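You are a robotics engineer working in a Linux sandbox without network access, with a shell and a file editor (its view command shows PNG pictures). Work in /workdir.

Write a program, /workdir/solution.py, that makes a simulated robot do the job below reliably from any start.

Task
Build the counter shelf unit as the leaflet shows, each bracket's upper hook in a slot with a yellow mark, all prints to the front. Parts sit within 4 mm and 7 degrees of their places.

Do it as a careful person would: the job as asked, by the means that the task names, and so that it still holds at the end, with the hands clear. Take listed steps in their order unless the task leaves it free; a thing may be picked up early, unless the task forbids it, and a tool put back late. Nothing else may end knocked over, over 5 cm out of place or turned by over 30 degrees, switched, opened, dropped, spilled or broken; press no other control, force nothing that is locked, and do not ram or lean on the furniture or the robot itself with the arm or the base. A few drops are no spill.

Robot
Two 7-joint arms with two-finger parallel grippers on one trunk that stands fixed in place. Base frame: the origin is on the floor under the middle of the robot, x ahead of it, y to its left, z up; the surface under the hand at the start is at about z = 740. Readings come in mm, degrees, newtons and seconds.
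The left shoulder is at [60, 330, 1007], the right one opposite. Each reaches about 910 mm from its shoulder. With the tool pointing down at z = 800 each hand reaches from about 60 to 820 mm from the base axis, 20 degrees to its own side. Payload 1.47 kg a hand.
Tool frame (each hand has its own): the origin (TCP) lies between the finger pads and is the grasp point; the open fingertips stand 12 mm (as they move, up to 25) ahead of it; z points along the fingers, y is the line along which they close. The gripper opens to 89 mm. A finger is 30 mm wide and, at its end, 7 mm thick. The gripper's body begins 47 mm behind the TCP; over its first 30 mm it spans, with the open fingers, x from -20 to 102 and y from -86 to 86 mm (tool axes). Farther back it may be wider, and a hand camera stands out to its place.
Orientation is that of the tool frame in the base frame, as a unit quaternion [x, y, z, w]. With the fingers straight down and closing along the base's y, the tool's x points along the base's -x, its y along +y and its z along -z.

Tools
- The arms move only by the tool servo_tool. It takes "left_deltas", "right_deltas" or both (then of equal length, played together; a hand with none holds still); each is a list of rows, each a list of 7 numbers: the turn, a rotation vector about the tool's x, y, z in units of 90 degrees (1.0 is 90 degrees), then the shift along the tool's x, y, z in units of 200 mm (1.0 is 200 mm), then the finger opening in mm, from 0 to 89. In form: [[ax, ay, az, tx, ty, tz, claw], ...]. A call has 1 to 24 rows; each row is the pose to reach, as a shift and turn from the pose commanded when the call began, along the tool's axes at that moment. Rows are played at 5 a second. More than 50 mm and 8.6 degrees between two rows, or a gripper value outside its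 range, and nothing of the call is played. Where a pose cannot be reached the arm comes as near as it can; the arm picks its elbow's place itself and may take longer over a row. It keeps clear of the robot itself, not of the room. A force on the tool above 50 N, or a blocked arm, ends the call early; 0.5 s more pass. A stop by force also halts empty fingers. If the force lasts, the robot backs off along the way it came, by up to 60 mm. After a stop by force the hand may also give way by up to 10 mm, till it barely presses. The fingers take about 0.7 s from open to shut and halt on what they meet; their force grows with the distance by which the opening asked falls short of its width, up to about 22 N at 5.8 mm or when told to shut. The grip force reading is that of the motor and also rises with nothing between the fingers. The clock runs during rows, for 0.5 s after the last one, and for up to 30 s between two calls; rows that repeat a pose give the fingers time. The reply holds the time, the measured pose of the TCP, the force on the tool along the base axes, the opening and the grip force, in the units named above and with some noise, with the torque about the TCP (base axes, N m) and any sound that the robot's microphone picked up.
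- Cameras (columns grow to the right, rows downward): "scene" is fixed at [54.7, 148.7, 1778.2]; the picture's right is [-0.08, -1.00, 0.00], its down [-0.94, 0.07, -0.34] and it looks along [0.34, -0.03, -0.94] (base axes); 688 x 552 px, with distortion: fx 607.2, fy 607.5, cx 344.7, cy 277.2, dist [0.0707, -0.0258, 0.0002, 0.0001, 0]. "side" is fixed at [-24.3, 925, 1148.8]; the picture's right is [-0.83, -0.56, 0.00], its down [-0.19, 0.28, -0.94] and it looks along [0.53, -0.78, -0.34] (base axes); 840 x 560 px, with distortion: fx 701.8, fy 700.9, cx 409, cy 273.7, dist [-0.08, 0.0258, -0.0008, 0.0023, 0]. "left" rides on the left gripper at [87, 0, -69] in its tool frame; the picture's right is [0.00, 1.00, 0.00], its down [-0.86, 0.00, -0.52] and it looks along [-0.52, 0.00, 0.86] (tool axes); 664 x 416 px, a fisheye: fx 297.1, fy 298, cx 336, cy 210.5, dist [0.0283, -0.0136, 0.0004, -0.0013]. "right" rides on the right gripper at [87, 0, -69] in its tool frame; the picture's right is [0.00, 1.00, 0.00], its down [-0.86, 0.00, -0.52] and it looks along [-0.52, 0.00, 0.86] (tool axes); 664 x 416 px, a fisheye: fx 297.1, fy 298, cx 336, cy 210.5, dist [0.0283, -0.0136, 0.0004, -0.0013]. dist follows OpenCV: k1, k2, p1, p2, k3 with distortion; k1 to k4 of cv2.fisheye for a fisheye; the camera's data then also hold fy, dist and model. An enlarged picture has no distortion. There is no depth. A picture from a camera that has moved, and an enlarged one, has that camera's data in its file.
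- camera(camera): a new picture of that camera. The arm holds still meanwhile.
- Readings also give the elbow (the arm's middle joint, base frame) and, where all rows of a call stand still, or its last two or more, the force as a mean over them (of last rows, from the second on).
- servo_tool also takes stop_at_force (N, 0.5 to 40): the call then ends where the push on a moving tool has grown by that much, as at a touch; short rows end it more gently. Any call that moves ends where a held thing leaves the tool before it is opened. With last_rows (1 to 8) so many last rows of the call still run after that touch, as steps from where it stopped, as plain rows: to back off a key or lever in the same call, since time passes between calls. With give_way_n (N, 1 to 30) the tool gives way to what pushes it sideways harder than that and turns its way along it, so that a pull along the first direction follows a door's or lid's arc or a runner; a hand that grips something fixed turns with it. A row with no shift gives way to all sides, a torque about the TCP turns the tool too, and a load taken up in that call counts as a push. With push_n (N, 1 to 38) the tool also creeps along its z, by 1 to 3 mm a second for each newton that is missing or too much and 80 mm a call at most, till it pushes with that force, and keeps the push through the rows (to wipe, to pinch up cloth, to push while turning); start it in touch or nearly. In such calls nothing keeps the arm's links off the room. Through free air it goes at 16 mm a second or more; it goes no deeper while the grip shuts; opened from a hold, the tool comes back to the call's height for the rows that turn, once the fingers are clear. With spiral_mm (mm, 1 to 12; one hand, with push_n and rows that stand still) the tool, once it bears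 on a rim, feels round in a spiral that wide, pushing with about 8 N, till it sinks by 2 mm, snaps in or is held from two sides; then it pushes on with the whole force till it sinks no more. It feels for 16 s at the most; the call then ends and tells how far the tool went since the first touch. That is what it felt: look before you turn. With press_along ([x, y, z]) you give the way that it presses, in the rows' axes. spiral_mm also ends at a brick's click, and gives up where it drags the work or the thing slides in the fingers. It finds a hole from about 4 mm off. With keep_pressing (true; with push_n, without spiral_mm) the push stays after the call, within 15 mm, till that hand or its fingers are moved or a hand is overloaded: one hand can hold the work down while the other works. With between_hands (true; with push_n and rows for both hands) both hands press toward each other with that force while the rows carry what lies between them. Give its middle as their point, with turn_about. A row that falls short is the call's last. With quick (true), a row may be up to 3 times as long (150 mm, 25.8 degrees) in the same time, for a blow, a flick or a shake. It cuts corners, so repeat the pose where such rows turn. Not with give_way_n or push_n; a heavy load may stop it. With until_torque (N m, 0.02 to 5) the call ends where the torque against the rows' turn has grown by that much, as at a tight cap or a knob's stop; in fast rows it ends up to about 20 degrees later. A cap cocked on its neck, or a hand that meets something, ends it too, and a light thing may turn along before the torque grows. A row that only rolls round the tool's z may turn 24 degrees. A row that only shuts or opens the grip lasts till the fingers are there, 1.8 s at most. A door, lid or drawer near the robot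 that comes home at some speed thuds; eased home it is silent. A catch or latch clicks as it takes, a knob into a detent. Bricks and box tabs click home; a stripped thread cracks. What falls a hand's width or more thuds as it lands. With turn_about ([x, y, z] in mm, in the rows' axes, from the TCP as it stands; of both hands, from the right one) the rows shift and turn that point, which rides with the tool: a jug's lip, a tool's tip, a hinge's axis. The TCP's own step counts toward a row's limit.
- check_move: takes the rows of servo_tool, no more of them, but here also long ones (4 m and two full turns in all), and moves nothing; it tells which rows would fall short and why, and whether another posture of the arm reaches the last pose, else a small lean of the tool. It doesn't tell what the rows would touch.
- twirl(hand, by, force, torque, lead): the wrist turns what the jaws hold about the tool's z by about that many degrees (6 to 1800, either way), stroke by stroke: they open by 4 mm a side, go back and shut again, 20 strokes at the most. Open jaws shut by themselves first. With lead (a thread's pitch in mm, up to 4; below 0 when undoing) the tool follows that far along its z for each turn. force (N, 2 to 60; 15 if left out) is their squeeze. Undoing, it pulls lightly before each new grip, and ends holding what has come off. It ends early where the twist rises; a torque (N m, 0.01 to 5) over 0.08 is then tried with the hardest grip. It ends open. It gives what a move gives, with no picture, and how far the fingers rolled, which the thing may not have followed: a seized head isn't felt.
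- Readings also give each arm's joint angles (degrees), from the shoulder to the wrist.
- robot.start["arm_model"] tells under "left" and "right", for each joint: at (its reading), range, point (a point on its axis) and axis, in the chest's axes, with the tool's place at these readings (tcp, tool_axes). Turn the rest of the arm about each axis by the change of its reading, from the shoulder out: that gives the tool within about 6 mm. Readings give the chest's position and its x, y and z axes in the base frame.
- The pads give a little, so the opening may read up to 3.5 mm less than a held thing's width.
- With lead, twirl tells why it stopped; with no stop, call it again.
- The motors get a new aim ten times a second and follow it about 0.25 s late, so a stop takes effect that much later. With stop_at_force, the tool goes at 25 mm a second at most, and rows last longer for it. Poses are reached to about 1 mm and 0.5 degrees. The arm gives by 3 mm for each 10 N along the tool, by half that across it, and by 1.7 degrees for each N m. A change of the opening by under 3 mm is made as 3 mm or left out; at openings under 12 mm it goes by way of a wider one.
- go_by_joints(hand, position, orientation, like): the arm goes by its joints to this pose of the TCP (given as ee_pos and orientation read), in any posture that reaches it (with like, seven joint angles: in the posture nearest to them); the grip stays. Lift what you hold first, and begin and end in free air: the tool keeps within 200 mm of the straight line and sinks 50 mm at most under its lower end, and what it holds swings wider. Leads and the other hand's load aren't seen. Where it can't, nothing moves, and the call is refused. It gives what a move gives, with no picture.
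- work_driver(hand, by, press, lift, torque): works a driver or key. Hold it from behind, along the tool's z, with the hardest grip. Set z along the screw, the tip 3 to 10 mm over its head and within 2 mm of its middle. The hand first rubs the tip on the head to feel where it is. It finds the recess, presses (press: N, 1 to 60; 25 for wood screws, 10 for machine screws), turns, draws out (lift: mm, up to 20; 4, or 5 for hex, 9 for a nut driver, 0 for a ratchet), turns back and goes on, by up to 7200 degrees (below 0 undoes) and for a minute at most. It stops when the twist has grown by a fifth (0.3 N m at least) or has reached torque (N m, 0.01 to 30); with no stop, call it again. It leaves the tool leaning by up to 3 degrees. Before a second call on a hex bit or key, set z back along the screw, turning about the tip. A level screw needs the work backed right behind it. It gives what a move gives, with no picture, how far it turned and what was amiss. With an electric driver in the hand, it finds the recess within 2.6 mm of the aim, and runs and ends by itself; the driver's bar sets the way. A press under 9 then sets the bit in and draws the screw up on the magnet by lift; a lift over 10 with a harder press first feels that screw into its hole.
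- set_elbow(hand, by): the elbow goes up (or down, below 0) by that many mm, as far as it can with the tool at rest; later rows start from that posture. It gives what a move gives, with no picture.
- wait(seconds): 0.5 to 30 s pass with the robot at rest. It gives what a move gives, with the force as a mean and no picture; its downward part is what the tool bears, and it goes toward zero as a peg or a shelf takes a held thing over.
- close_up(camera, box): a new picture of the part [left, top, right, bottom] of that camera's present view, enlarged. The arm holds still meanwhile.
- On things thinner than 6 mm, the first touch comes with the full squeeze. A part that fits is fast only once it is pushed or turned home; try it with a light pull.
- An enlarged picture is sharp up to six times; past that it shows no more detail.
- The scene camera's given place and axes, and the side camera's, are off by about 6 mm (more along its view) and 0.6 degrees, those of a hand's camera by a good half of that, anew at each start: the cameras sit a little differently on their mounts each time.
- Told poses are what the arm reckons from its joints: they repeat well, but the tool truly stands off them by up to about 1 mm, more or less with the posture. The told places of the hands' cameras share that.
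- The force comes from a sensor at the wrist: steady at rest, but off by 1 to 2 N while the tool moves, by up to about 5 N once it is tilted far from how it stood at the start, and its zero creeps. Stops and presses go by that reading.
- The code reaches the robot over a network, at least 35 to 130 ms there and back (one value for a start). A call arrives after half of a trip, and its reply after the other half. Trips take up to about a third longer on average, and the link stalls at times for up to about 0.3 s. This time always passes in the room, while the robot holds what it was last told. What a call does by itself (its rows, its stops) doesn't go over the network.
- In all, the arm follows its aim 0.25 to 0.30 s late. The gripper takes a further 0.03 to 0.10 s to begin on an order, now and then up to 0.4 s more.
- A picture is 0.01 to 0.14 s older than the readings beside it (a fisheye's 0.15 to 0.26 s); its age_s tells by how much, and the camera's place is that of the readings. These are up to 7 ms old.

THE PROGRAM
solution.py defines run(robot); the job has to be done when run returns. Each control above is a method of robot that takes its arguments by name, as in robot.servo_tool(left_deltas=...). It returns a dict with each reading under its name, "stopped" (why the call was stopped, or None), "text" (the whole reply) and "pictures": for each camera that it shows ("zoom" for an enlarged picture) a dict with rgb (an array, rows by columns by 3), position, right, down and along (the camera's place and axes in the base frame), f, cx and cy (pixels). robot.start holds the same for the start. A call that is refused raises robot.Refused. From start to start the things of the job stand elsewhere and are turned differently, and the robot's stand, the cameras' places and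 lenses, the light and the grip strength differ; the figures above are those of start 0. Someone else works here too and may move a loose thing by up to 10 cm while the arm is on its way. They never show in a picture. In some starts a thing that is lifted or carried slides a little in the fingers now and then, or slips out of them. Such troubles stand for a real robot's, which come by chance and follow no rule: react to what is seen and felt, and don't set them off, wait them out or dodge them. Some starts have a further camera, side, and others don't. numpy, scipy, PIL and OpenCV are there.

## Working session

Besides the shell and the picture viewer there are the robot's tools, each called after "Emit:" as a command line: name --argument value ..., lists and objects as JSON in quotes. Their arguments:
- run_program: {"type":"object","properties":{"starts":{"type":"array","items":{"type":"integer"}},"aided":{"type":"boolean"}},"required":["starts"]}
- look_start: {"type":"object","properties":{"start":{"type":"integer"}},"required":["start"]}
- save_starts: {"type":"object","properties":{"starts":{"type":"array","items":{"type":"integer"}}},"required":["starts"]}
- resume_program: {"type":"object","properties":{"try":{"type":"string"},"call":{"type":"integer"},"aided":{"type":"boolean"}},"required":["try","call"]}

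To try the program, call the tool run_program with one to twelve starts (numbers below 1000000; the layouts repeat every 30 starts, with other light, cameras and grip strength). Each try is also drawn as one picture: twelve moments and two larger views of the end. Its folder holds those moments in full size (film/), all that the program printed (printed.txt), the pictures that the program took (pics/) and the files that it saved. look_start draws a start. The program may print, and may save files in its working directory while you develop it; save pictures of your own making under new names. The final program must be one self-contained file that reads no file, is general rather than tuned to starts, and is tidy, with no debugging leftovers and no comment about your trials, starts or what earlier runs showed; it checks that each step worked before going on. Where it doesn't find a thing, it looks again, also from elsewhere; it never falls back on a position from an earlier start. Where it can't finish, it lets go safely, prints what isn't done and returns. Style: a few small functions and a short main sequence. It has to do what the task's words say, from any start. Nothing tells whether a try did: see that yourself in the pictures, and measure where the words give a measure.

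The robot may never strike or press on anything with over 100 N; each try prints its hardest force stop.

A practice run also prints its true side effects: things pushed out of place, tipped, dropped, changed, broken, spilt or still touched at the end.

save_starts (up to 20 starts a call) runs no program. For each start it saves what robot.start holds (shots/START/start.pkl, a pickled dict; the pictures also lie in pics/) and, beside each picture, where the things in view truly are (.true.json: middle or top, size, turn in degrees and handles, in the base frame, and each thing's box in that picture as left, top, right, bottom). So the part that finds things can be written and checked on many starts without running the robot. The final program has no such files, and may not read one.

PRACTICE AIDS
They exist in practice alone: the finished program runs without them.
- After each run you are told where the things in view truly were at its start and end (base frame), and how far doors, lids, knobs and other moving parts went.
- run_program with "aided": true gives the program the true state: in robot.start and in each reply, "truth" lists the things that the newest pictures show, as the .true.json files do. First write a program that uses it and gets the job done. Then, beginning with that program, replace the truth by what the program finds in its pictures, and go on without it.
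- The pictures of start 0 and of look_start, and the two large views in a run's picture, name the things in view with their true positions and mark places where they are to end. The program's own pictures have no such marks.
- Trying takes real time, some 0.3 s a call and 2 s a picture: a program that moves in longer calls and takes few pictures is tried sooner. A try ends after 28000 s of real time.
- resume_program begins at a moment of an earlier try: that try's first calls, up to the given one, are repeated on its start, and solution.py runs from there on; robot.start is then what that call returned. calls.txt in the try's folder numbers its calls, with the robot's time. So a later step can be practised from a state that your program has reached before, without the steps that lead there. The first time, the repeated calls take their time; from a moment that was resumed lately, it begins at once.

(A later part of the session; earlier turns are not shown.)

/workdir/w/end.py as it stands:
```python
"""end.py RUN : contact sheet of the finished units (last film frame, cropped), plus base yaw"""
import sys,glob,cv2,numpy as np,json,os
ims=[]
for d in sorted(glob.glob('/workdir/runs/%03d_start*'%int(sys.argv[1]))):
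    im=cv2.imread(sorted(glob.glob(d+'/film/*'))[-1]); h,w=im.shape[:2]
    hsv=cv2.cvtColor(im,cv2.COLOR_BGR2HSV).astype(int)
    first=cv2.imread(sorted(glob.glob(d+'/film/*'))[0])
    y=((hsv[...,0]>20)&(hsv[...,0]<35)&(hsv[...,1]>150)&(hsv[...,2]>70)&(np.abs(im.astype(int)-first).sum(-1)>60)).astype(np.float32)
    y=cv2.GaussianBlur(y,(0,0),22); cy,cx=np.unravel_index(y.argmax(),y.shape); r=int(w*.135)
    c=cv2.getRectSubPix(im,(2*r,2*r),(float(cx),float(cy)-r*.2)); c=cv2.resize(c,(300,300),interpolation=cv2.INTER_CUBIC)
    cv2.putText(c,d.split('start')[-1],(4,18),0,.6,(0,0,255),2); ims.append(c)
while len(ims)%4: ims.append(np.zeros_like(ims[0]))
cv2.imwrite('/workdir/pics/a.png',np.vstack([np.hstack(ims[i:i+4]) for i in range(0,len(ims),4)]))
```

Emit:
run_program --starts '[284,285,286,287,288,289,290,291,292,293,298]'

```text
start 284: the program ran to its end; ended at 3067 s after 2242 calls; force stops 0; side effects: none; picture: runs/045_start284/film.png
truly, at the start (base frame, mm): shelf base middle [537.0, 68.0, 761.0], turned -92.0 degrees; slotted upright middle [670.0, -155.0, 856.0], turned 73.0 degrees; back panel middle [463.0, -193.0, 794.0], turned -87.0 degrees; slotted upright middle [692.0, 89.0, 856.0], turned -11.0 degrees; back panel middle [518.0, -190.0, 794.0], turned -87.0 degrees; shelf bracket middle [376.0, 167.0, 765.0], turned -91.0 degrees; shelf divider middle [389.0, 198.0, 764.0], turned -1.0 degrees; shelf bracket middle [375.0, 105.0, 765.0], turned -91.0 degrees; shelf divider middle [388.0, 136.0, 764.0], turned -1.0 degrees; metal shelf middle [356.0, 350.0, 757.0], turned -91.0 degrees; price fence middle [368.0, -199.0, 761.0], turned -87.0 degrees; shelf bracket middle [374.0, 43.0, 765.0], turned -91.0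 degrees; shelf divider middle [388.0, 74.0, 764.0], turned -1.0 degrees; shelf bracket middle [373.0, -19.0, 765.0], turned -91.0 degrees; shelf divider middle [387.0, 12.0, 764.0], turned -1.0 degrees; metal shelf middle [467.0, 347.0, 757.0], turned -90.0 degrees
truly, at the end (base frame, mm): shelf base middle [543.0, 66.0, 761.0], turned -95.0 degrees; slotted upright middle [580.0, -44.0, 864.0], turned -95.0 degrees; back panel middle [588.0, 59.0, 928.0], turned -95.0 degrees; slotted upright middle [599.0, 166.0, 864.0], turned -95.0 degrees; back panel middle [590.0, 60.0, 831.0], turned -96.0 degrees; shelf bracket middle [550.0, 170.0, 836.0], turned -95.0 degrees; shelf divider middle [537.0, 99.0, 883.0], turned -5.0 degrees; shelf bracket middle [530.0, -39.0, 836.0], turned -95.0 degrees; shelf divider middle [531.0, 30.0, 883.0], turned -5.0 degrees; metal shelf middle [532.0, 64.0, 862.0], turned -95.0 degrees; price fence middle [486.0, 71.0, 778.0], turned -95.0 degrees; shelf bracket middle [530.0, -39.0, 924.0], turned -95.0 degrees; shelf divider middle [529.0, 31.0, 971.0], turned 175.0 degrees; shelf bracket middle [549.0, 170.0, 924.0], turned -95.0 degrees; shelf divider middle [536.0, 101.0, 971.0], turned 175.0 degrees; metal shelf middle [530.0, 65.0, 950.0], turned -95.0 degrees
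right upright: the upright slipped from the fingers
bottom fence: the fence slipped from the fingers
lower shelf: the shelf is not where it was
header: the header slipped from the fingers
header: no header is within reach
header: no header is within reach
header: no header is within reach
header: no header is within reach
header: no header is within reach
header: no header is within reach
header: no header is within reach
header: no header is within reach
header: no header is within reach
header: no header is within reach
header: no header is within reach
Not done, as the header could not be set. Still to be set: 1 x header.

start 285: the program ran to its end; ended at 2136 s after 1485 calls; force stops 0; side effects: none; picture: runs/045_start285/film.png
truly, at the start (base frame, mm): shelf base middle [521.0, 128.0, 761.0], turned -89.0 degrees; slotted upright middle [452.0, -324.0, 856.0], turned -137.0 degrees; back panel middle [417.0, -147.0, 794.0], turned -90.0 degrees; slotted upright middle [524.0, -24.0, 856.0], turned -150.0 degrees; back panel middle [472.0, -147.0, 794.0], turned -90.0 degrees; shelf bracket middle [348.0, 187.0, 765.0], turned -95.0 degrees; shelf divider middle [363.0, 217.0, 764.0], turned -5.0 degrees; shelf bracket middle [342.0, 125.0, 765.0], turned -95.0 degrees; shelf divider middle [358.0, 155.0, 764.0], turned -5.0 degrees; metal shelf middle [291.0, 393.0, 757.0], turned -90.0 degrees; price fence middle [322.0, -147.0, 761.0], turned -90.0 degrees; shelf bracket middle [336.0, 63.0, 765.0], turned -95.0 degrees; shelf divider middle [352.0, 93.0, 764.0], turned -5.0 degrees; shelf bracket middle [331.0, 1.0, 765.0], turned -95.0 degrees; shelf divider middle [347.0, 32.0, 764.0], turned -5.0 degrees; metal shelf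 middle [442.0, 399.0, 757.0], turned -90.0 degrees
truly, at the end (base frame, mm): shelf base middle [521.0, 128.0, 761.0], turned -89.0 degrees; slotted upright middle [570.0, 24.0, 864.0], turned -89.0 degrees; back panel middle [567.0, 128.0, 928.0], turned -89.0 degrees; slotted upright middle [566.0, 233.0, 864.0], turned -89.0 degrees; back panel middle [568.0, 128.0, 831.0], turned -89.0 degrees; shelf bracket middle [520.0, 22.0, 836.0], turned -89.0 degrees; shelf divider middle [515.0, 92.0, 883.0], turned -179.0 degrees; shelf bracket middle [517.0, 232.0, 836.0], turned -89.0 degrees; shelf divider middle [514.0, 93.0, 971.0], turned -179.0 degrees; metal shelf middle [510.0, 128.0, 950.0], turned -89.0 degrees; price fence middle [464.0, 127.0, 778.0], turned -89.0 degrees; shelf bracket middle [520.0, 23.0, 924.0], turned -89.0 degrees; shelf divider middle [512.0, 164.0, 971.0], turned -179.0 degrees; shelf bracket middle [516.0, 233.0, 924.0], turned -89.0 degrees; shelf divider middle [514.0, 163.0, 883.0], turned -179.0 degrees; metal shelf middle [511.0, 127.0, 862.0], turned -89.0 degrees
The shelf unit is built.

start 286: the program ran to its end; ended at 2133 s after 1492 calls; force stops 0; side effects: none; picture: runs/045_start286/film.png
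truly, at the start (base frame, mm): shelf base middle [501.0, 161.0, 761.0], turned -102.0 degrees; slotted upright middle [628.0, 126.0, 856.0], turned -157.0 degrees; back panel middle [418.0, -97.0, 794.0], turned -90.0 degrees; slotted upright middle [708.0, -189.0, 856.0], turned 149.0 degrees; back panel middle [473.0, -97.0, 794.0], turned -90.0 degrees; shelf bracket middle [304.0, 246.0, 765.0], turned -87.0 degrees; shelf divider middle [315.0, 278.0, 764.0], turned 3.0 degrees; shelf bracket middle [307.0, 184.0, 765.0], turned -87.0 degrees; shelf divider middle [318.0, 216.0, 764.0], turned 3.0 degrees; metal shelf middle [315.0, 448.0, 757.0], turned -91.0 degrees; price fence middle [322.0, -97.0, 761.0], turned -90.0 degrees; shelf bracket middle [310.0, 122.0, 765.0], turned -87.0 degrees; shelf divider middle [321.0, 154.0, 764.0], turned 3.0 degrees; shelf bracket middle [313.0, 60.0, 765.0], turned -87.0 degrees; shelf divider middle [324.0, 93.0, 764.0], turned 3.0 degrees; metal shelf middle [443.0, 447.0, 757.0], turned -90.0 degrees
truly, at the end (base frame, mm): shelf base middle [501.0, 161.0, 761.0], turned -102.0 degrees; slotted upright middle [569.0, 254.0, 864.0], turned -102.0 degrees; back panel middle [548.0, 152.0, 831.0], turned 78.0 degrees; slotted upright middle [525.0, 48.0, 864.0], turned -102.0 degrees; back panel middle [546.0, 151.0, 928.0], turned 78.0 degrees; shelf bracket middle [520.0, 265.0, 924.0], turned -102.0 degrees; shelf divider middle [500.0, 199.0, 971.0], turned -12.0 degrees; shelf bracket middle [476.0, 59.0, 924.0], turned -102.0 degrees; shelf divider middle [486.0, 128.0, 883.0], turned -12.0 degrees; metal shelf middle [489.0, 164.0, 950.0], turned -102.0 degrees; price fence middle [445.0, 174.0, 778.0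], turned -102.0 degrees; shelf bracket middle [476.0, 59.0, 836.0], turned -102.0 degrees; shelf divider middle [502.0, 196.0, 883.0], turned 169.0 degrees; shelf bracket middle [521.0, 264.0, 836.0], turned -102.0 degrees; shelf divider middle [484.0, 129.0, 971.0], turned 168.0 degrees; metal shelf middle [491.0, 163.0, 862.0], turned -102.0 degrees
The shelf unit is built.

start 287: the program ran to its end; ended at 2172 s after 1454 calls; force stops 0; side effects: none; picture: runs/045_start287/film.png
truly, at the start (base frame, mm): shelf base middle [504.0, 121.0, 761.0], turned -85.0 degrees; slotted upright middle [652.0, 33.0, 856.0], turned 180.0 degrees; back panel middle [406.0, -142.0, 794.0], turned -90.0 degrees; slotted upright middle [597.0, -49.0, 856.0], turned 101.0 degrees; back panel middle [461.0, -142.0, 794.0], turned -90.0 degrees; shelf bracket middle [293.0, 217.0, 765.0], turned -91.0 degrees; shelf divider middle [306.0, 249.0, 764.0], turned -1.0 degrees; shelf bracket middle [292.0, 155.0, 765.0], turned -91.0 degrees; shelf divider middle [306.0, 187.0, 764.0], turned -1.0 degrees; metal shelf middle [329.0, 410.0, 757.0], turned -93.0 degrees; price fence middle [311.0, -141.0, 761.0], turned -90.0 degrees; shelf bracket middle [291.0, 93.0, 765.0], turned -91.0 degrees; shelf divider middle [305.0, 125.0, 764.0], turned -1.0 degrees; shelf bracket middle [290.0, 31.0, 765.0], turned -91.0 degrees; shelf divider middle [304.0, 63.0, 764.0], turned -1.0 degrees; metal shelf middle [505.0, 389.0, 757.0], turned -70.0 degrees
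truly, at the end (base frame, mm): shelf base middle [504.0, 121.0, 761.0], turned -85.0 degrees; slotted upright middle [560.0, 20.0, 864.0], turned -85.0 degrees; back panel middle [550.0, 124.0, 928.0], turned 95.0 degrees; slotted upright middle [541.0, 230.0, 864.0], turned -85.0 degrees; back panel middle [551.0, 124.0, 831.0], turned -85.0 degrees; shelf bracket middle [491.0, 224.0, 924.0], turned -85.0 degrees; shelf divider middle [499.0, 85.0, 883.0], turned -175.0 degrees; shelf bracket middle [511.0, 16.0, 836.0], turned -85.0 degrees; shelf divider middle [493.0, 155.0, 883.0], turned 5.0 degrees; metal shelf middle [493.0, 119.0, 950.0], turned -85.0 degrees; price fence middle [447.0, 116.0, 778.0], turned -85.0 degrees; shelf bracket middle [492.0, 225.0, 836.0], turned -85.0 degrees; shelf divider middle [500.0, 85.0, 971.0], turned -175.0 degrees; shelf bracket middle [510.0, 16.0, 924.0], turned -84.0 degrees; shelf divider middle [493.0, 154.0, 971.0], turned -175.0 degrees; metal shelf middle [493.0, 120.0, 862.0], turned -85.0 degrees
The shelf unit is built.

start 288: the program ran to its end; ended at 2148 s after 1471 calls; force stops 0; side effects: none; picture: runs/045_start288/film.png
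truly, at the start (base frame, mm): shelf base middle [585.0, 178.0, 761.0], turned -35.0 degrees; slotted upright middle [707.0, -36.0, 856.0], turned -58.0 degrees; back panel middle [468.0, -97.0, 794.0], turned -90.0 degrees; slotted upright middle [658.0, -36.0, 856.0], turned 114.0 degrees; back panel middle [523.0, -97.0, 794.0], turned -90.0 degrees; shelf bracket middle [343.0, 236.0, 765.0], turned -86.0 degrees; shelf divider middle [354.0, 268.0, 764.0], turned 4.0 degrees; shelf bracket middle [347.0, 174.0, 765.0], turned -86.0 degrees; shelf divider middle [358.0, 206.0, 764.0], turned 4.0 degrees; metal shelf middle [364.0, 439.0, 757.0], turned -88.0 degrees; price fence middle [372.0, -97.0, 761.0], turned -90.0 degrees; shelf bracket middle [351.0, 112.0, 765.0], turned -86.0 degrees; shelf divider middle [362.0, 144.0, 764.0], turned 4.0 degrees; shelf bracket middle [355.0, 50.0, 765.0], turned -86.0 degrees; shelf divider middle [366.0, 83.0, 764.0], turned 4.0 degrees; metal shelf middle [486.0, 439.0, 757.0], turned -86.0 degrees
truly, at the end (base frame, mm): shelf base middle [585.0, 178.0, 761.0], turned -35.0 degrees; slotted upright middle [698.0, 156.0, 864.0], turned -35.0 degrees; back panel middle [614.0, 216.0, 831.0], turned 145.0 degrees; slotted upright middle [527.0, 277.0, 864.0], turned -35.0 degrees; back panel middle [612.0, 215.0, 928.0], turned -35.0 degrees; shelf bracket middle [669.0, 114.0, 924.0], turned -35.0 degrees; shelf divider middle [551.0, 191.0, 971.0], turned 55.0 degrees; shelf bracket middle [498.0, 236.0, 836.0], turned -35.0 degrees; shelf divider middle [609.0, 150.0, 971.0], turned -125.0 degrees; metal shelf middle [579.0, 168.0, 950.0], turned -35.0 degrees; price fence middle [552.0, 131.0, 778.0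], turned -35.0 degrees; shelf bracket middle [669.0, 115.0, 836.0], turned -35.0 degrees; shelf divider middle [609.0, 152.0, 883.0], turned -125.0 degrees; shelf bracket middle [498.0, 235.0, 924.0], turned -35.0 degrees; shelf divider middle [552.0, 193.0, 883.0], turned -125.0 degrees; metal shelf middle [579.0, 170.0, 862.0], turned -35.0 degrees
The shelf unit is built.

start 289: the program ran to its end; ended at 2098 s after 1518 calls; force stops 0; side effects: none; picture: runs/045_start289/film.png
truly, at the start (base frame, mm): shelf base middle [525.0, 107.0, 761.0], turned -82.0 degrees; slotted upright middle [622.0, -103.0, 856.0], turned 127.0 degrees; back panel middle [407.0, -153.0, 794.0], turned -88.0 degrees; slotted upright middle [642.0, 31.0, 856.0], turned -5.0 degrees; back panel middle [462.0, -152.0, 794.0], turned -88.0 degrees; shelf bracket middle [303.0, 221.0, 765.0], turned -91.0 degrees; shelf divider middle [316.0, 252.0, 764.0], turned -1.0 degrees; shelf bracket middle [301.0, 159.0, 765.0], turned -91.0 degrees; shelf divider middle [315.0, 190.0, 764.0], turned -1.0 degrees; metal shelf middle [304.0, 405.0, 757.0], turned -86.0 degrees; price fence middle [312.0, -156.0, 761.0], turned -88.0 degrees; shelf bracket middle [300.0, 97.0, 765.0], turned -91.0 degrees; shelf divider middle [313.0, 129.0, 764.0], turned -1.0 degrees; shelf bracket middle [298.0, 35.0, 765.0], turned -91.0 degrees; shelf divider middle [312.0, 67.0, 764.0], turned -1.0 degrees; metal shelf middle [465.0, 377.0, 757.0], turned -93.0 degrees
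truly, at the end (base frame, mm): shelf base middle [525.0, 107.0, 761.0], turned -82.0 degrees; slotted upright middle [586.0, 10.0, 864.0], turned -82.0 degrees; back panel middle [572.0, 113.0, 831.0], turned 98.0 degrees; slotted upright middle [558.0, 218.0, 864.0], turned -82.0 degrees; back panel middle [570.0, 113.0, 928.0], turned -82.0 degrees; shelf bracket middle [508.0, 211.0, 924.0], turned -83.0 degrees; shelf divider middle [522.0, 72.0, 883.0], turned 7.0 degrees; shelf bracket middle [537.0, 3.0, 836.0], turned -82.0 degrees; shelf divider middle [513.0, 140.0, 883.0], turned 7.0 degrees; metal shelf middle [513.0, 107.0, 950.0], turned -82.0 degrees; price fence middle [468.0, 99.0, 778.0], turned -82.0 degrees; shelf bracket middle [509.0, 211.0, 836.0], turned -82.0 degrees; shelf divider middle [520.0, 72.0, 971.0], turned -172.0 degrees; shelf bracket middle [536.0, 3.0, 924.0], turned -83.0 degrees; shelf divider middle [511.0, 142.0, 971.0], turned -172.0 degrees; metal shelf middle [515.0, 105.0, 862.0], turned -83.0 degrees
The shelf unit is built.

start 290: the program ran to its end; ended at 2251 s after 1526 calls; force stops 0; side effects: none; picture: runs/045_start290/film.png
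truly, at the start (base frame, mm): shelf base middle [478.0, 123.0, 761.0], turned -86.0 degrees; slotted upright middle [595.0, 161.0, 856.0], turned -81.0 degrees; back panel middle [419.0, -145.0, 794.0], turned -90.0 degrees; slotted upright middle [697.0, -152.0, 856.0], turned 149.0 degrees; back panel middle [474.0, -145.0, 794.0], turned -90.0 degrees; shelf bracket middle [299.0, 209.0, 765.0], turned -86.0 degrees; shelf divider middle [309.0, 241.0, 764.0], turned 4.0 degrees; shelf bracket middle [303.0, 147.0, 765.0], turned -86.0 degrees; shelf divider middle [314.0, 179.0, 764.0], turned 4.0 degrees; metal shelf middle [309.0, 403.0, 757.0], turned -95.0 degrees; price fence middle [323.0, -145.0, 761.0], turned -90.0 degrees; shelf bracket middle [308.0, 85.0, 765.0], turned -86.0 degrees; shelf divider middle [318.0, 117.0, 764.0], turned 4.0 degrees; shelf bracket middle [312.0, 23.0, 765.0], turned -86.0 degrees; shelf divider middle [323.0, 55.0, 764.0], turned 4.0 degrees; metal shelf middle [455.0, 404.0, 757.0], turned -92.0 degrees
truly, at the end (base frame, mm): shelf base middle [478.0, 123.0, 761.0], turned -86.0 degrees; slotted upright middle [517.0, 231.0, 864.0], turned -86.0 degrees; back panel middle [524.0, 125.0, 928.0], turned 95.0 degrees; slotted upright middle [533.0, 22.0, 864.0], turned -86.0 degrees; back panel middle [526.0, 125.0, 831.0], turned -86.0 degrees; shelf bracket middle [483.0, 18.0, 924.0], turned -85.0 degrees; shelf divider middle [470.0, 158.0, 883.0], turned 4.0 degrees; shelf bracket middle [468.0, 227.0, 836.0], turned -86.0 degrees; shelf divider middle [475.0, 89.0, 883.0], turned 4.0 degrees; metal shelf middle [467.0, 121.0, 950.0], turned -85.0 degrees; price fence middle [422.0, 119.0, 778.0], turned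 -86.0 degrees; shelf bracket middle [484.0, 18.0, 836.0], turned -86.0 degrees; shelf divider middle [474.0, 87.0, 971.0], turned 5.0 degrees; shelf bracket middle [467.0, 227.0, 924.0], turned -85.0 degrees; shelf divider middle [467.0, 157.0, 971.0], turned -175.0 degrees; metal shelf middle [469.0, 123.0, 862.0], turned -86.0 degrees
The shelf unit is built.

start 291: the program ran to its end; ended at 2257 s after 1566 calls; force stops 0; side effects: none; picture: runs/045_start291/film.png
truly, at the start (base frame, mm): shelf base middle [535.0, 103.0, 761.0], turned -179.0 degrees; slotted upright middle [625.0, -118.0, 856.0], turned 95.0 degrees; back panel middle [421.0, -187.0, 794.0], turned -86.0 degrees; slotted upright middle [562.0, -35.0, 856.0], turned 76.0 degrees; back panel middle [475.0, -183.0, 794.0], turned -86.0 degrees; shelf bracket middle [295.0, 171.0, 765.0], turned -91.0 degrees; shelf divider middle [309.0, 203.0, 764.0], turned -1.0 degrees; shelf bracket middle [294.0, 109.0, 765.0], turned -91.0 degrees; shelf divider middle [308.0, 141.0, 764.0], turned -1.0 degrees; metal shelf middle [313.0, 356.0, 757.0], turned -91.0 degrees; price fence middle [325.0, -195.0, 761.0], turned -86.0 degrees; shelf bracket middle [293.0, 47.0, 765.0], turned -91.0 degrees; shelf divider middle [306.0, 79.0, 764.0], turned -1.0 degrees; shelf bracket middle [291.0, -15.0, 765.0], turned -91.0 degrees; shelf divider middle [305.0, 17.0, 764.0], turned -1.0 degrees; metal shelf middle [430.0, 356.0, 757.0], turned -86.0 degrees
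truly, at the end (base frame, mm): shelf base middle [535.0, 103.0, 761.0], turned -179.0 degrees; slotted upright middle [431.0, 54.0, 864.0], turned -179.0 degrees; back panel middle [537.0, 56.0, 831.0], turned 1.0 degrees; slotted upright middle [641.0, 59.0, 864.0], turned -179.0 degrees; back panel middle [536.0, 57.0, 928.0], turned 2.0 degrees; shelf bracket middle [430.0, 104.0, 924.0], turned -179.0 degrees; shelf divider middle [571.0, 113.0, 883.0], turned 91.0 degrees; shelf bracket middle [430.0, 103.0, 836.0], turned -179.0 degrees; shelf divider middle [501.0, 110.0, 883.0], turned 92.0 degrees; metal shelf middle [536.0, 115.0, 950.0], turned -179.0 degrees; price fence middle [533.0, 160.0, 778.0], turned -179.0 degrees; shelf bracket middle [640.0, 109.0, 924.0], turned -179.0 degrees; shelf divider middle [501.0, 111.0, 971.0], turned -88.0 degrees; shelf bracket middle [640.0, 108.0, 836.0], turned -179.0 degrees; shelf divider middle [571.0, 112.0, 971.0], turned 91.0 degrees; metal shelf middle [536.0, 114.0, 862.0], turned -178.0 degrees
The shelf unit is built.

start 292: the program ran to its end; ended at 2173 s after 1572 calls; force stops 0; side effects: none; picture: runs/045_start292/film.png
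truly, at the start (base frame, mm): shelf base middle [544.0, 214.0, 761.0], turned 62.0 degrees; slotted upright middle [659.0, 12.0, 856.0], turned -73.0 degrees; back panel middle [417.0, -47.0, 794.0], turned -90.0 degrees; slotted upright middle [602.0, -58.0, 856.0], turned 133.0 degrees; back panel middle [472.0, -47.0, 794.0], turned -90.0 degrees; shelf bracket middle [294.0, 295.0, 765.0], turned -86.0 degrees; shelf divider middle [305.0, 327.0, 764.0], turned 4.0 degrees; shelf bracket middle [298.0, 233.0, 765.0], turned -86.0 degrees; shelf divider middle [309.0, 266.0, 764.0], turned 4.0 degrees; metal shelf middle [309.0, 486.0, 757.0], turned -82.0 degrees; price fence middle [322.0, -47.0, 761.0], turned -90.0 degrees; shelf bracket middle [302.0, 171.0, 765.0], turned -86.0 degrees; shelf divider middle [313.0, 204.0, 764.0], turned 4.0 degrees; shelf bracket middle [306.0, 110.0, 765.0], turned -86.0 degrees; shelf divider middle [317.0, 142.0, 764.0], turned 4.0 degrees; metal shelf middle [463.0, 508.0, 757.0], turned -89.0 degrees
truly, at the end (base frame, mm): shelf base middle [544.0, 214.0, 761.0], turned 62.0 degrees; slotted upright middle [551.0, 329.0, 864.0], turned 62.0 degrees; back panel middle [501.0, 235.0, 831.0], turned -118.0 degrees; slotted upright middle [453.0, 143.0, 864.0], turned 62.0 degrees; back panel middle [503.0, 236.0, 928.0], turned -117.0 degrees; shelf bracket middle [596.0, 306.0, 924.0], turned 63.0 degrees; shelf divider middle [534.0, 179.0, 883.0], turned -28.0 degrees; shelf bracket middle [498.0, 120.0, 924.0], turned 62.0 degrees; shelf divider middle [567.0, 241.0, 883.0], turned -27.0 degrees; metal shelf middle [555.0, 209.0, 950.0], turned 62.0 degrees; price fence middle [594.0, 188.0, 778.0], turned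 62.0 degrees; shelf bracket middle [497.0, 120.0, 836.0], turned 62.0 degrees; shelf divider middle [536.0, 180.0, 971.0], turned -27.0 degrees; shelf bracket middle [595.0, 306.0, 836.0], turned 62.0 degrees; shelf divider middle [569.0, 242.0, 971.0], turned 153.0 degrees; metal shelf middle [554.0, 209.0, 862.0], turned 63.0 degrees
The shelf unit is built.

start 293: the program ran to its end; ended at 2210 s after 1539 calls; force stops 0; side effects: none; picture: runs/045_start293/film.png
truly, at the start (base frame, mm): shelf base middle [610.0, 66.0, 761.0], turned -76.0 degrees; slotted upright middle [818.0, -182.0, 856.0], turned 105.0 degrees; back panel middle [480.0, -200.0, 794.0], turned -91.0 degrees; slotted upright middle [737.0, -195.0, 856.0], turned 48.0 degrees; back panel middle [535.0, -201.0, 794.0], turned -91.0 degrees; shelf bracket middle [389.0, 135.0, 765.0], turned -101.0 degrees; shelf divider middle [408.0, 163.0, 764.0], turned -11.0 degrees; shelf bracket middle [377.0, 74.0, 765.0], turned -101.0 degrees; shelf divider middle [396.0, 103.0, 764.0], turned -11.0 degrees; metal shelf middle [356.0, 335.0, 757.0], turned -82.0 degrees; price fence middle [385.0, -199.0, 761.0], turned -91.0 degrees; shelf bracket middle [365.0, 13.0, 765.0], turned -101.0 degrees; shelf divider middle [384.0, 42.0, 764.0], turned -11.0 degrees; shelf bracket middle [353.0, -47.0, 765.0], turned -101.0 degrees; shelf divider middle [372.0, -19.0, 764.0], turned -11.0 degrees; metal shelf middle [484.0, 342.0, 757.0], turned -92.0 degrees
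truly, at the end (base frame, mm): shelf base middle [610.0, 66.0, 761.0], turned -76.0 degrees; slotted upright middle [682.0, -25.0, 864.0], turned -76.0 degrees; back panel middle [656.0, 77.0, 831.0], turned -76.0 degrees; slotted upright middle [630.0, 179.0, 864.0], turned -76.0 degrees; back panel middle [655.0, 77.0, 928.0], turned -76.0 degrees; shelf bracket middle [582.0, 166.0, 836.0], turned -76.0 degrees; shelf divider middle [610.0, 27.0, 971.0], turned 14.0 degrees; shelf bracket middle [634.0, -37.0, 836.0], turned -76.0 degrees; shelf divider middle [593.0, 96.0, 971.0], turned -166.0 degrees; metal shelf middle [600.0, 62.0, 862.0], turned -76.0 degrees; price fence middle [555.0, 52.0, 778.0], turned -76.0 degrees; shelf bracket middle [633.0, -38.0, 924.0], turned -75.0 degrees; shelf divider middle [612.0, 30.0, 883.0], turned -166.0 degrees; shelf bracket middle [581.0, 166.0, 924.0], turned -75.0 degrees; shelf divider middle [594.0, 98.0, 883.0], turned -166.0 degrees; metal shelf middle [599.0, 61.0, 950.0], turned -76.0 degrees
The shelf unit is built.

start 298: the program ran to its end; ended at 2261 s after 1627 calls; force stops 0; side effects: none; picture: runs/045_start298/film.png
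truly, at the start (base frame, mm): shelf base middle [710.0, 114.0, 761.0], turned -83.0 degrees; slotted upright middle [827.0, 130.0, 856.0], turned -97.0 degrees; back panel middle [617.0, -147.0, 794.0], turned -90.0 degrees; slotted upright middle [854.0, -179.0, 856.0], turned -32.0 degrees; back panel middle [672.0, -147.0, 794.0], turned -90.0 degrees; shelf bracket middle [501.0, 212.0, 765.0], turned -88.0 degrees; shelf divider middle [513.0, 244.0, 764.0], turned 2.0 degrees; shelf bracket middle [503.0, 150.0, 765.0], turned -88.0 degrees; shelf divider middle [515.0, 182.0, 764.0], turned 2.0 degrees; metal shelf middle [507.0, 406.0, 757.0], turned -89.0 degrees; price fence middle [522.0, -147.0, 761.0], turned -90.0 degrees; shelf bracket middle [506.0, 88.0, 765.0], turned -88.0 degrees; shelf divider middle [518.0, 120.0, 764.0], turned 2.0 degrees; shelf bracket middle [508.0, 26.0, 765.0], turned -88.0 degrees; shelf divider middle [520.0, 58.0, 764.0], turned 2.0 degrees; metal shelf middle [668.0, 397.0, 757.0], turned -94.0 degrees
truly, at the end (base frame, mm): shelf base middle [661.0, 134.0, 761.0], turned -84.0 degrees; slotted upright middle [719.0, 34.0, 864.0], turned -84.0 degrees; back panel middle [708.0, 138.0, 831.0], turned -84.0 degrees; slotted upright middle [697.0, 243.0, 864.0], turned -84.0 degrees; back panel middle [707.0, 139.0, 928.0], turned -84.0 degrees; shelf bracket middle [669.0, 29.0, 924.0], turned -84.0 degrees; shelf divider middle [658.0, 97.0, 971.0], turned 6.0 degrees; shelf bracket middle [670.0, 29.0, 836.0], turned -84.0 degrees; shelf divider middle [650.0, 168.0, 971.0], turned -174.0 degrees; metal shelf middle [651.0, 132.0, 950.0], turned -84.0 degrees; price fence middle [610.0, 128.0, 876.0],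 turned -84.0 degrees; shelf bracket middle [647.0, 237.0, 924.0], turned -84.0 degrees; shelf divider middle [658.0, 99.0, 883.0], turned -174.0 degrees; shelf bracket middle [648.0, 237.0, 836.0], turned -84.0 degrees; shelf divider middle [649.0, 169.0, 883.0], turned -174.0 degrees; metal shelf middle [651.0, 133.0, 862.0], turned -84.0 degrees
The shelf unit is built.
```

```bash
cd /workdir; md5sum solution.py; OMP_NUM_THREADS=1 python3 w/end.py 45; cp pics/a.png pics/end45.png; ls runs/045_start284 runs/045_start284/film; ls runs/045_start284/pics | tail -30; tail -5 runs/045_start284/calls.txt | cut -c1-200
```

```text
0756cbc7a013099b278cd1b5678a3eb8  solution.py
runs/045_start284:
calls.txt
film
film.png
pics
printed.txt
solution.py

runs/045_start284/film:
00_0s.png
01_53s.png
02_132s.png
03_275s.png
04_451s.png
05_726s.png
06_1060s.png
07_1306s.png
08_1614s.png
09_2091s.png
10_2570s.png
11_3067s.png
914_zoom.json
914_zoom.png
920_zoom.json
920_zoom.png
930_zoom.json
930_zoom.png
939_right.json
939_right.png
943_right.json
943_right.png
947_right.json
947_right.png
951_right.json
951_right.png
956_right.json
956_right.png
964_left.json
964_left.png
968_left.json
968_left.png
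972_left.json
972_left.png
976_left.json
976_left.png
980_left.json
980_left.png
985_zoom.json
985_zoom.png
993_zoom.json
993_zoom.png
2238 3061.2 s servo_tool
2239 3062.0 s servo_tool
2240 3062.2 s check_move
2241 3065.9 s servo_tool
2242 3067.2 s set_elbow
```

View /workdir/runs/045_start284/film.png

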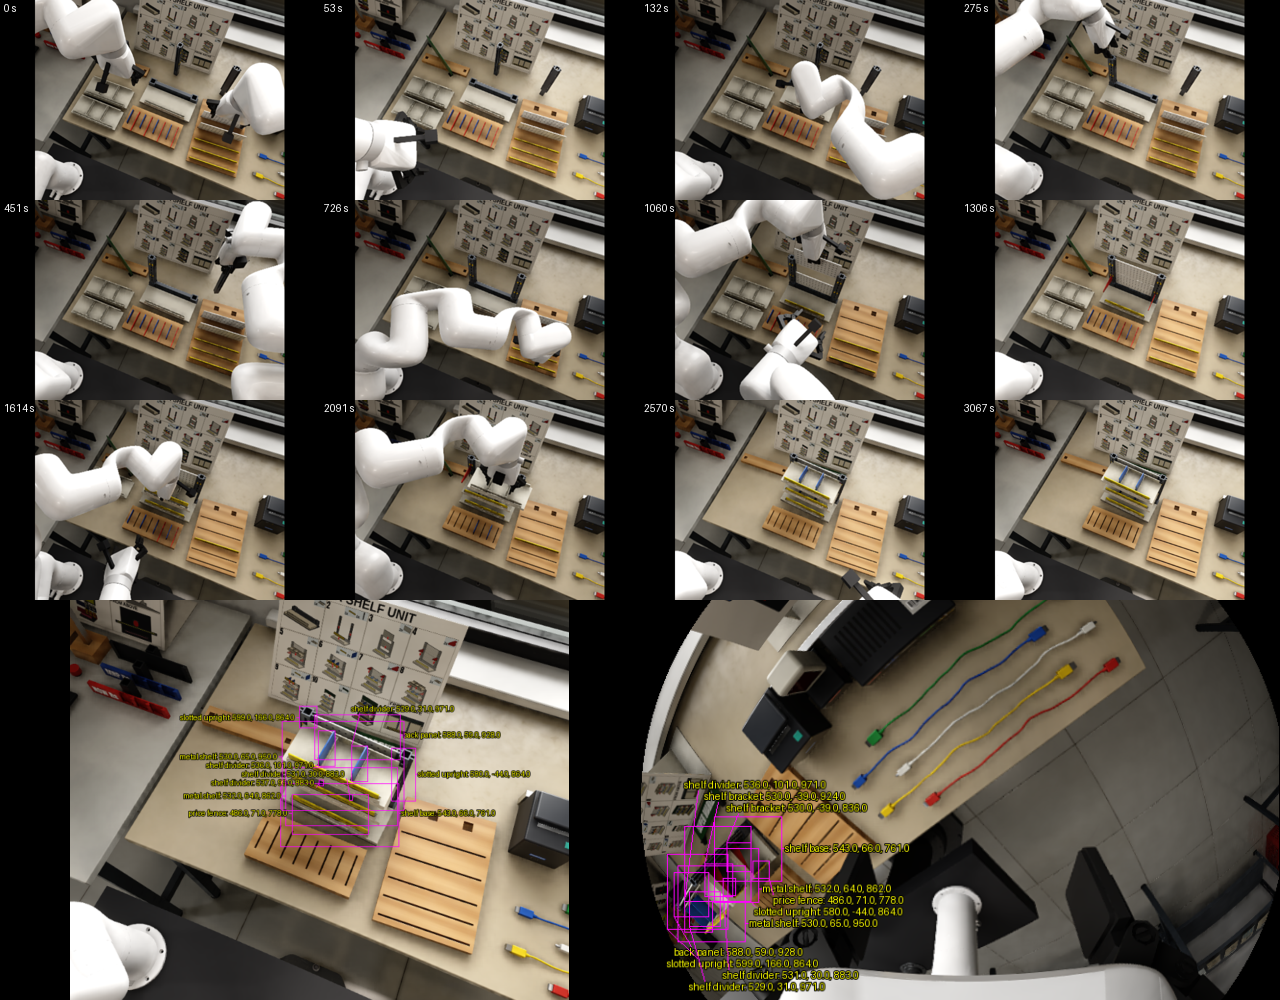

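```bash
cd /workdir; ls runs/045_start284/pics/*.png | sed 's/.*\///' | sort -n | tail -150 | tr '\n' ' ' | cut -c1-3000; awk 'NR>1780 && NR<1900' runs/045_start284/calls.txt | awk '{printf "%s:%s:%s ",$1,$2,$4}' | cut -c1-3500
```

```text
1510_zoom.png 1518_zoom.png 1521_zoom.png 1528_zoom.png 1532_zoom.png 1540_zoom.png 1544_zoom.png 1549_zoom.png 1558_zoom.png 1561_zoom.png 1568_zoom.png 1582_zoom.png 1586_zoom.png 1594_zoom.png 1598_zoom.png 1604_zoom.png 1607_zoom.png 1617_zoom.png 1627_zoom.png 1631_zoom.png 1637_zoom.png 1646_zoom.png 1650_zoom.png 1657_zoom.png 1661_zoom.png 1670_zoom.png 1673_zoom.png 1683_zoom.png 1695_zoom.png 1699_zoom.png 1705_zoom.png 1715_zoom.png 1719_zoom.png 1726_zoom.png 1729_zoom.png 1736_zoom.png 1741_zoom.png 1746_zoom.png 1750_zoom.png 1761_zoom.png 1778_right.png 1782_right.png 1786_right.png 1790_right.png 1795_right.png 1802_left.png 1806_left.png 1810_left.png 1815_left.png 1819_left.png 1827_right.png 1831_right.png 1835_right.png 1839_right.png 1845_right.png 1853_left.png 1857_left.png 1861_left.png 1865_left.png 1869_left.png 1877_right.png 1881_right.png 1885_right.png 1889_right.png 1894_right.png 1901_left.png 1905_left.png 1909_left.png 1913_left.png 1917_left.png 1926_right.png 1930_right.png 1934_right.png 1938_right.png 1942_right.png 1950_left.png 1954_left.png 1958_left.png 1962_left.png 1966_left.png 1975_right.png 1979_right.png 1983_right.png 1987_right.png 1991_right.png 1999_left.png 2003_left.png 2007_left.png 2011_left.png 2015_left.png 2023_right.png 2027_right.png 2031_right.png 2035_right.png 2039_right.png 2046_left.png 2050_left.png 2054_left.png 2058_left.png 2062_left.png 2071_right.png 2075_right.png 2079_right.png 2083_right.png 2088_right.png 2096_left.png 2100_left.png 2104_left.png 2108_left.png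 2113_left.png 2121_right.png 2125_right.png 2129_right.png 2133_right.png 2138_right.png 2146_left.png 2150_left.png 2154_left.png 2158_left.png 2162_left.png 2170_right.png 2174_right.png 2178_right.png 2182_right.png 2186_right.png 2193_left.png 2197_left.png 2201_left.png 2205_left.png 2209_left.png 2218_right.png 2222_right.png 2226_right.png 2230_right.png 2234_right.png 2242_left.png 2246_left.png 2251_left.png 2255_left.png 2259_left.png 2267_right.png 2271_right.png 2275_right.png 2279_right.png 2284_right.png 2290_left.png 2294_left.png 2298_left.png 2302_left.png 2306_left.png 
1781:2574.7:servo_tool 1782:2576.0:set_elbow 1783:2576.1:check_move 1784:2577.9:servo_tool 1785:2579.2:set_elbow 1786:2580.3:wait 1787:2580.3:camera 1788:2580.5:check_move 1789:2583.0:servo_tool 1790:2584.0:wait 1791:2584.1:camera 1792:2584.2:check_move 1793:2586.0:servo_tool 1794:2587.0:wait 1795:2587.1:camera 1796:2587.2:check_move 1797:2589.7:servo_tool 1798:2590.7:wait 1799:2590.8:camera 1800:2590.9:check_move 1801:2593.3:servo_tool 1802:2594.3:wait 1803:2594.4:camera 1804:2598.3:servo_tool 1805:2599.3:servo_tool 1806:2599.4:check_move 1807:2603.0:servo_tool 1808:2603.1:check_move 1809:2605.5:servo_tool 1810:2606.5:wait 1811:2606.6:camera 1812:2606.7:check_move 1813:2608.4:servo_tool 1814:2609.5:wait 1815:2609.5:camera 1816:2609.7:check_move 1817:2611.4:servo_tool 1818:2612.5:wait 1819:2612.5:camera 1820:2612.7:check_move 1821:2614.4:servo_tool 1822:2615.5:wait 1823:2615.5:camera 1824:2615.7:check_move 1825:2618.0:servo_tool 1826:2619.1:set_elbow 1827:2620.1:wait 1828:2620.2:camera 1829:2620.3:check_move 1830:2623.9:servo_tool 1831:2625.1:set_elbow 1832:2625.2:check_move 1833:2627.0:servo_tool 1834:2628.1:wait 1835:2628.3:camera 1836:2628.5:check_move 1837:2631.0:servo_tool 1838:2632.0:wait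 1839:2632.1:camera 1840:2632.2:check_move 1841:2634.1:servo_tool 1842:2635.2:wait 1843:2635.2:camera 1844:2635.3:check_move 1845:2637.9:servo_tool 1846:2638.9:wait 1847:2639.0:camera 1848:2639.1:check_move 1849:2641.6:servo_tool 1850:2642.6:wait 1851:2642.7:camera 1852:2645.8:servo_tool 1853:2647.3:servo_tool 1854:2647.5:check_move 1855:2651.1:servo_tool 1856:2652.4:set_elbow 1857:2652.5:check_move 1858:2655.7:servo_tool 1859:2656.7:wait 1860:2656.8:camera 1861:2656.9:check_move 1862:2659.5:servo_tool 1863:2660.5:wait 1864:2660.6:camera 1865:2660.7:check_move 1866:2662.6:servo_tool 1867:2663.7:wait 1868:2663.7:camera 1869:2663.8:check_move 1870:2666.4:servo_tool 1871:2667.4:wait 1872:2667.5:camera 1873:2667.6:check_move 1874:2670.1:servo_tool 1875:2671.2:wait 1876:2671.2:camera 1877:2671.4:check_move 1878:2674.9:servo_tool 1879:2676.4:set_elbow 1880:2676.5:check_move 1881:2678.3:servo_tool 1882:2679.7:set_elbow 1883:2680.7:wait 1884:2680.7:camera 1885:2680.9:check_move 1886:2683.4:servo_tool 1887:2684.5:wait 1888:2684.5:camera 1889:2684.7:check_move 1890:2687.2:servo_tool 1891:2688.2:wait 1892:2688.3:camera 1893:2688.4:check_move 1894:2690.9:servo_tool 1895:2692.0:wait 1896:2692.0:camera 1897:2692.2:check_move 1898:2694.5:servo_tool 1899:2695.6:wait 
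```

```bash
cd /workdir; python3 - <<'EOF'
import cv2,numpy as np
D='runs/045_start284/pics/'
n=['1761_zoom','1782_right','1786_right','1810_left','1806_left','1835_right']
ims=[]
for k in n:
    im=cv2.imread(D+k+'.png'); im=cv2.resize(im,(664,416)) if im.shape[0]!=416 else im
    im=(255*(im/255.)**.7).astype(np.uint8); cv2.putText(im,k,(5,18),0,.6,(0,255,255),2); ims.append(im)
cv2.imwrite('pics/a.png',np.vstack([np.hstack(ims[i:i+2]) for i in (0,2,4)]))
EOF
sed -n 1700,1780p runs/045_start284/calls.txt | awk '{printf "%s:%s:%s ",$1,$2,$4}'
```

```text
1700:2457.9:servo_tool 1701:2458.1:check_move 1702:2463.7:servo_tool 1703:2464.6:servo_tool 1704:2465.8:servo_tool 1705:2467.3:servo_tool 1706:2468.1:servo_tool 1707:2468.9:servo_tool 1708:2469.1:check_move 1709:2473.2:servo_tool 1710:2473.3:check_move 1711:2475.7:servo_tool 1712:2476.7:wait 1713:2476.8:camera 1714:2476.9:check_move 1715:2479.4:servo_tool 1716:2480.5:wait 1717:2480.5:camera 1718:2480.7:check_move 1719:2483.2:servo_tool 1720:2484.2:wait 1721:2484.3:camera 1722:2484.4:check_move 1723:2486.3:servo_tool 1724:2487.3:wait 1725:2487.3:camera 1726:2487.5:check_move 1727:2489.8:servo_tool 1728:2490.8:set_elbow 1729:2491.9:wait 1730:2491.9:camera 1731:2492.1:check_move 1732:2496.4:servo_tool 1733:2497.9:set_elbow 1734:2498.0:check_move 1735:2499.9:servo_tool 1736:2501.0:wait 1737:2501.0:camera 1738:2501.2:check_move 1739:2502.9:servo_tool 1740:2504.0:wait 1741:2504.0:camera 1742:2504.1:check_move 1743:2505.9:servo_tool 1744:2506.9:wait 1745:2507.0:camera 1746:2507.1:check_move 1747:2509.0:servo_tool 1748:2510.4:set_elbow 1749:2511.4:wait 1750:2511.5:camera 1751:2511.6:check_move 1752:2514.1:servo_tool 1753:2515.2:wait 1754:2515.2:camera 1755:2546.0:servo_tool 1756:2546.8:servo_tool 1757:2546.9:check_move 1758:2550.6:servo_tool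 1759:2550.8:check_move 1760:2553.9:servo_tool 1761:2554.9:wait 1762:2555.0:camera 1763:2555.1:check_move 1764:2557.7:servo_tool 1765:2558.8:wait 1766:2558.8:camera 1767:2558.9:check_move 1768:2560.7:servo_tool 1769:2561.7:wait 1770:2561.8:camera 1771:2561.9:check_move 1772:2564.4:servo_tool 1773:2565.5:wait 1774:2565.5:camera 1775:2565.7:check_move 1776:2568.8:servo_tool 1777:2569.7:set_elbow 1778:2570.8:wait 1779:2570.8:camera 1780:2571.0:check_move 
```

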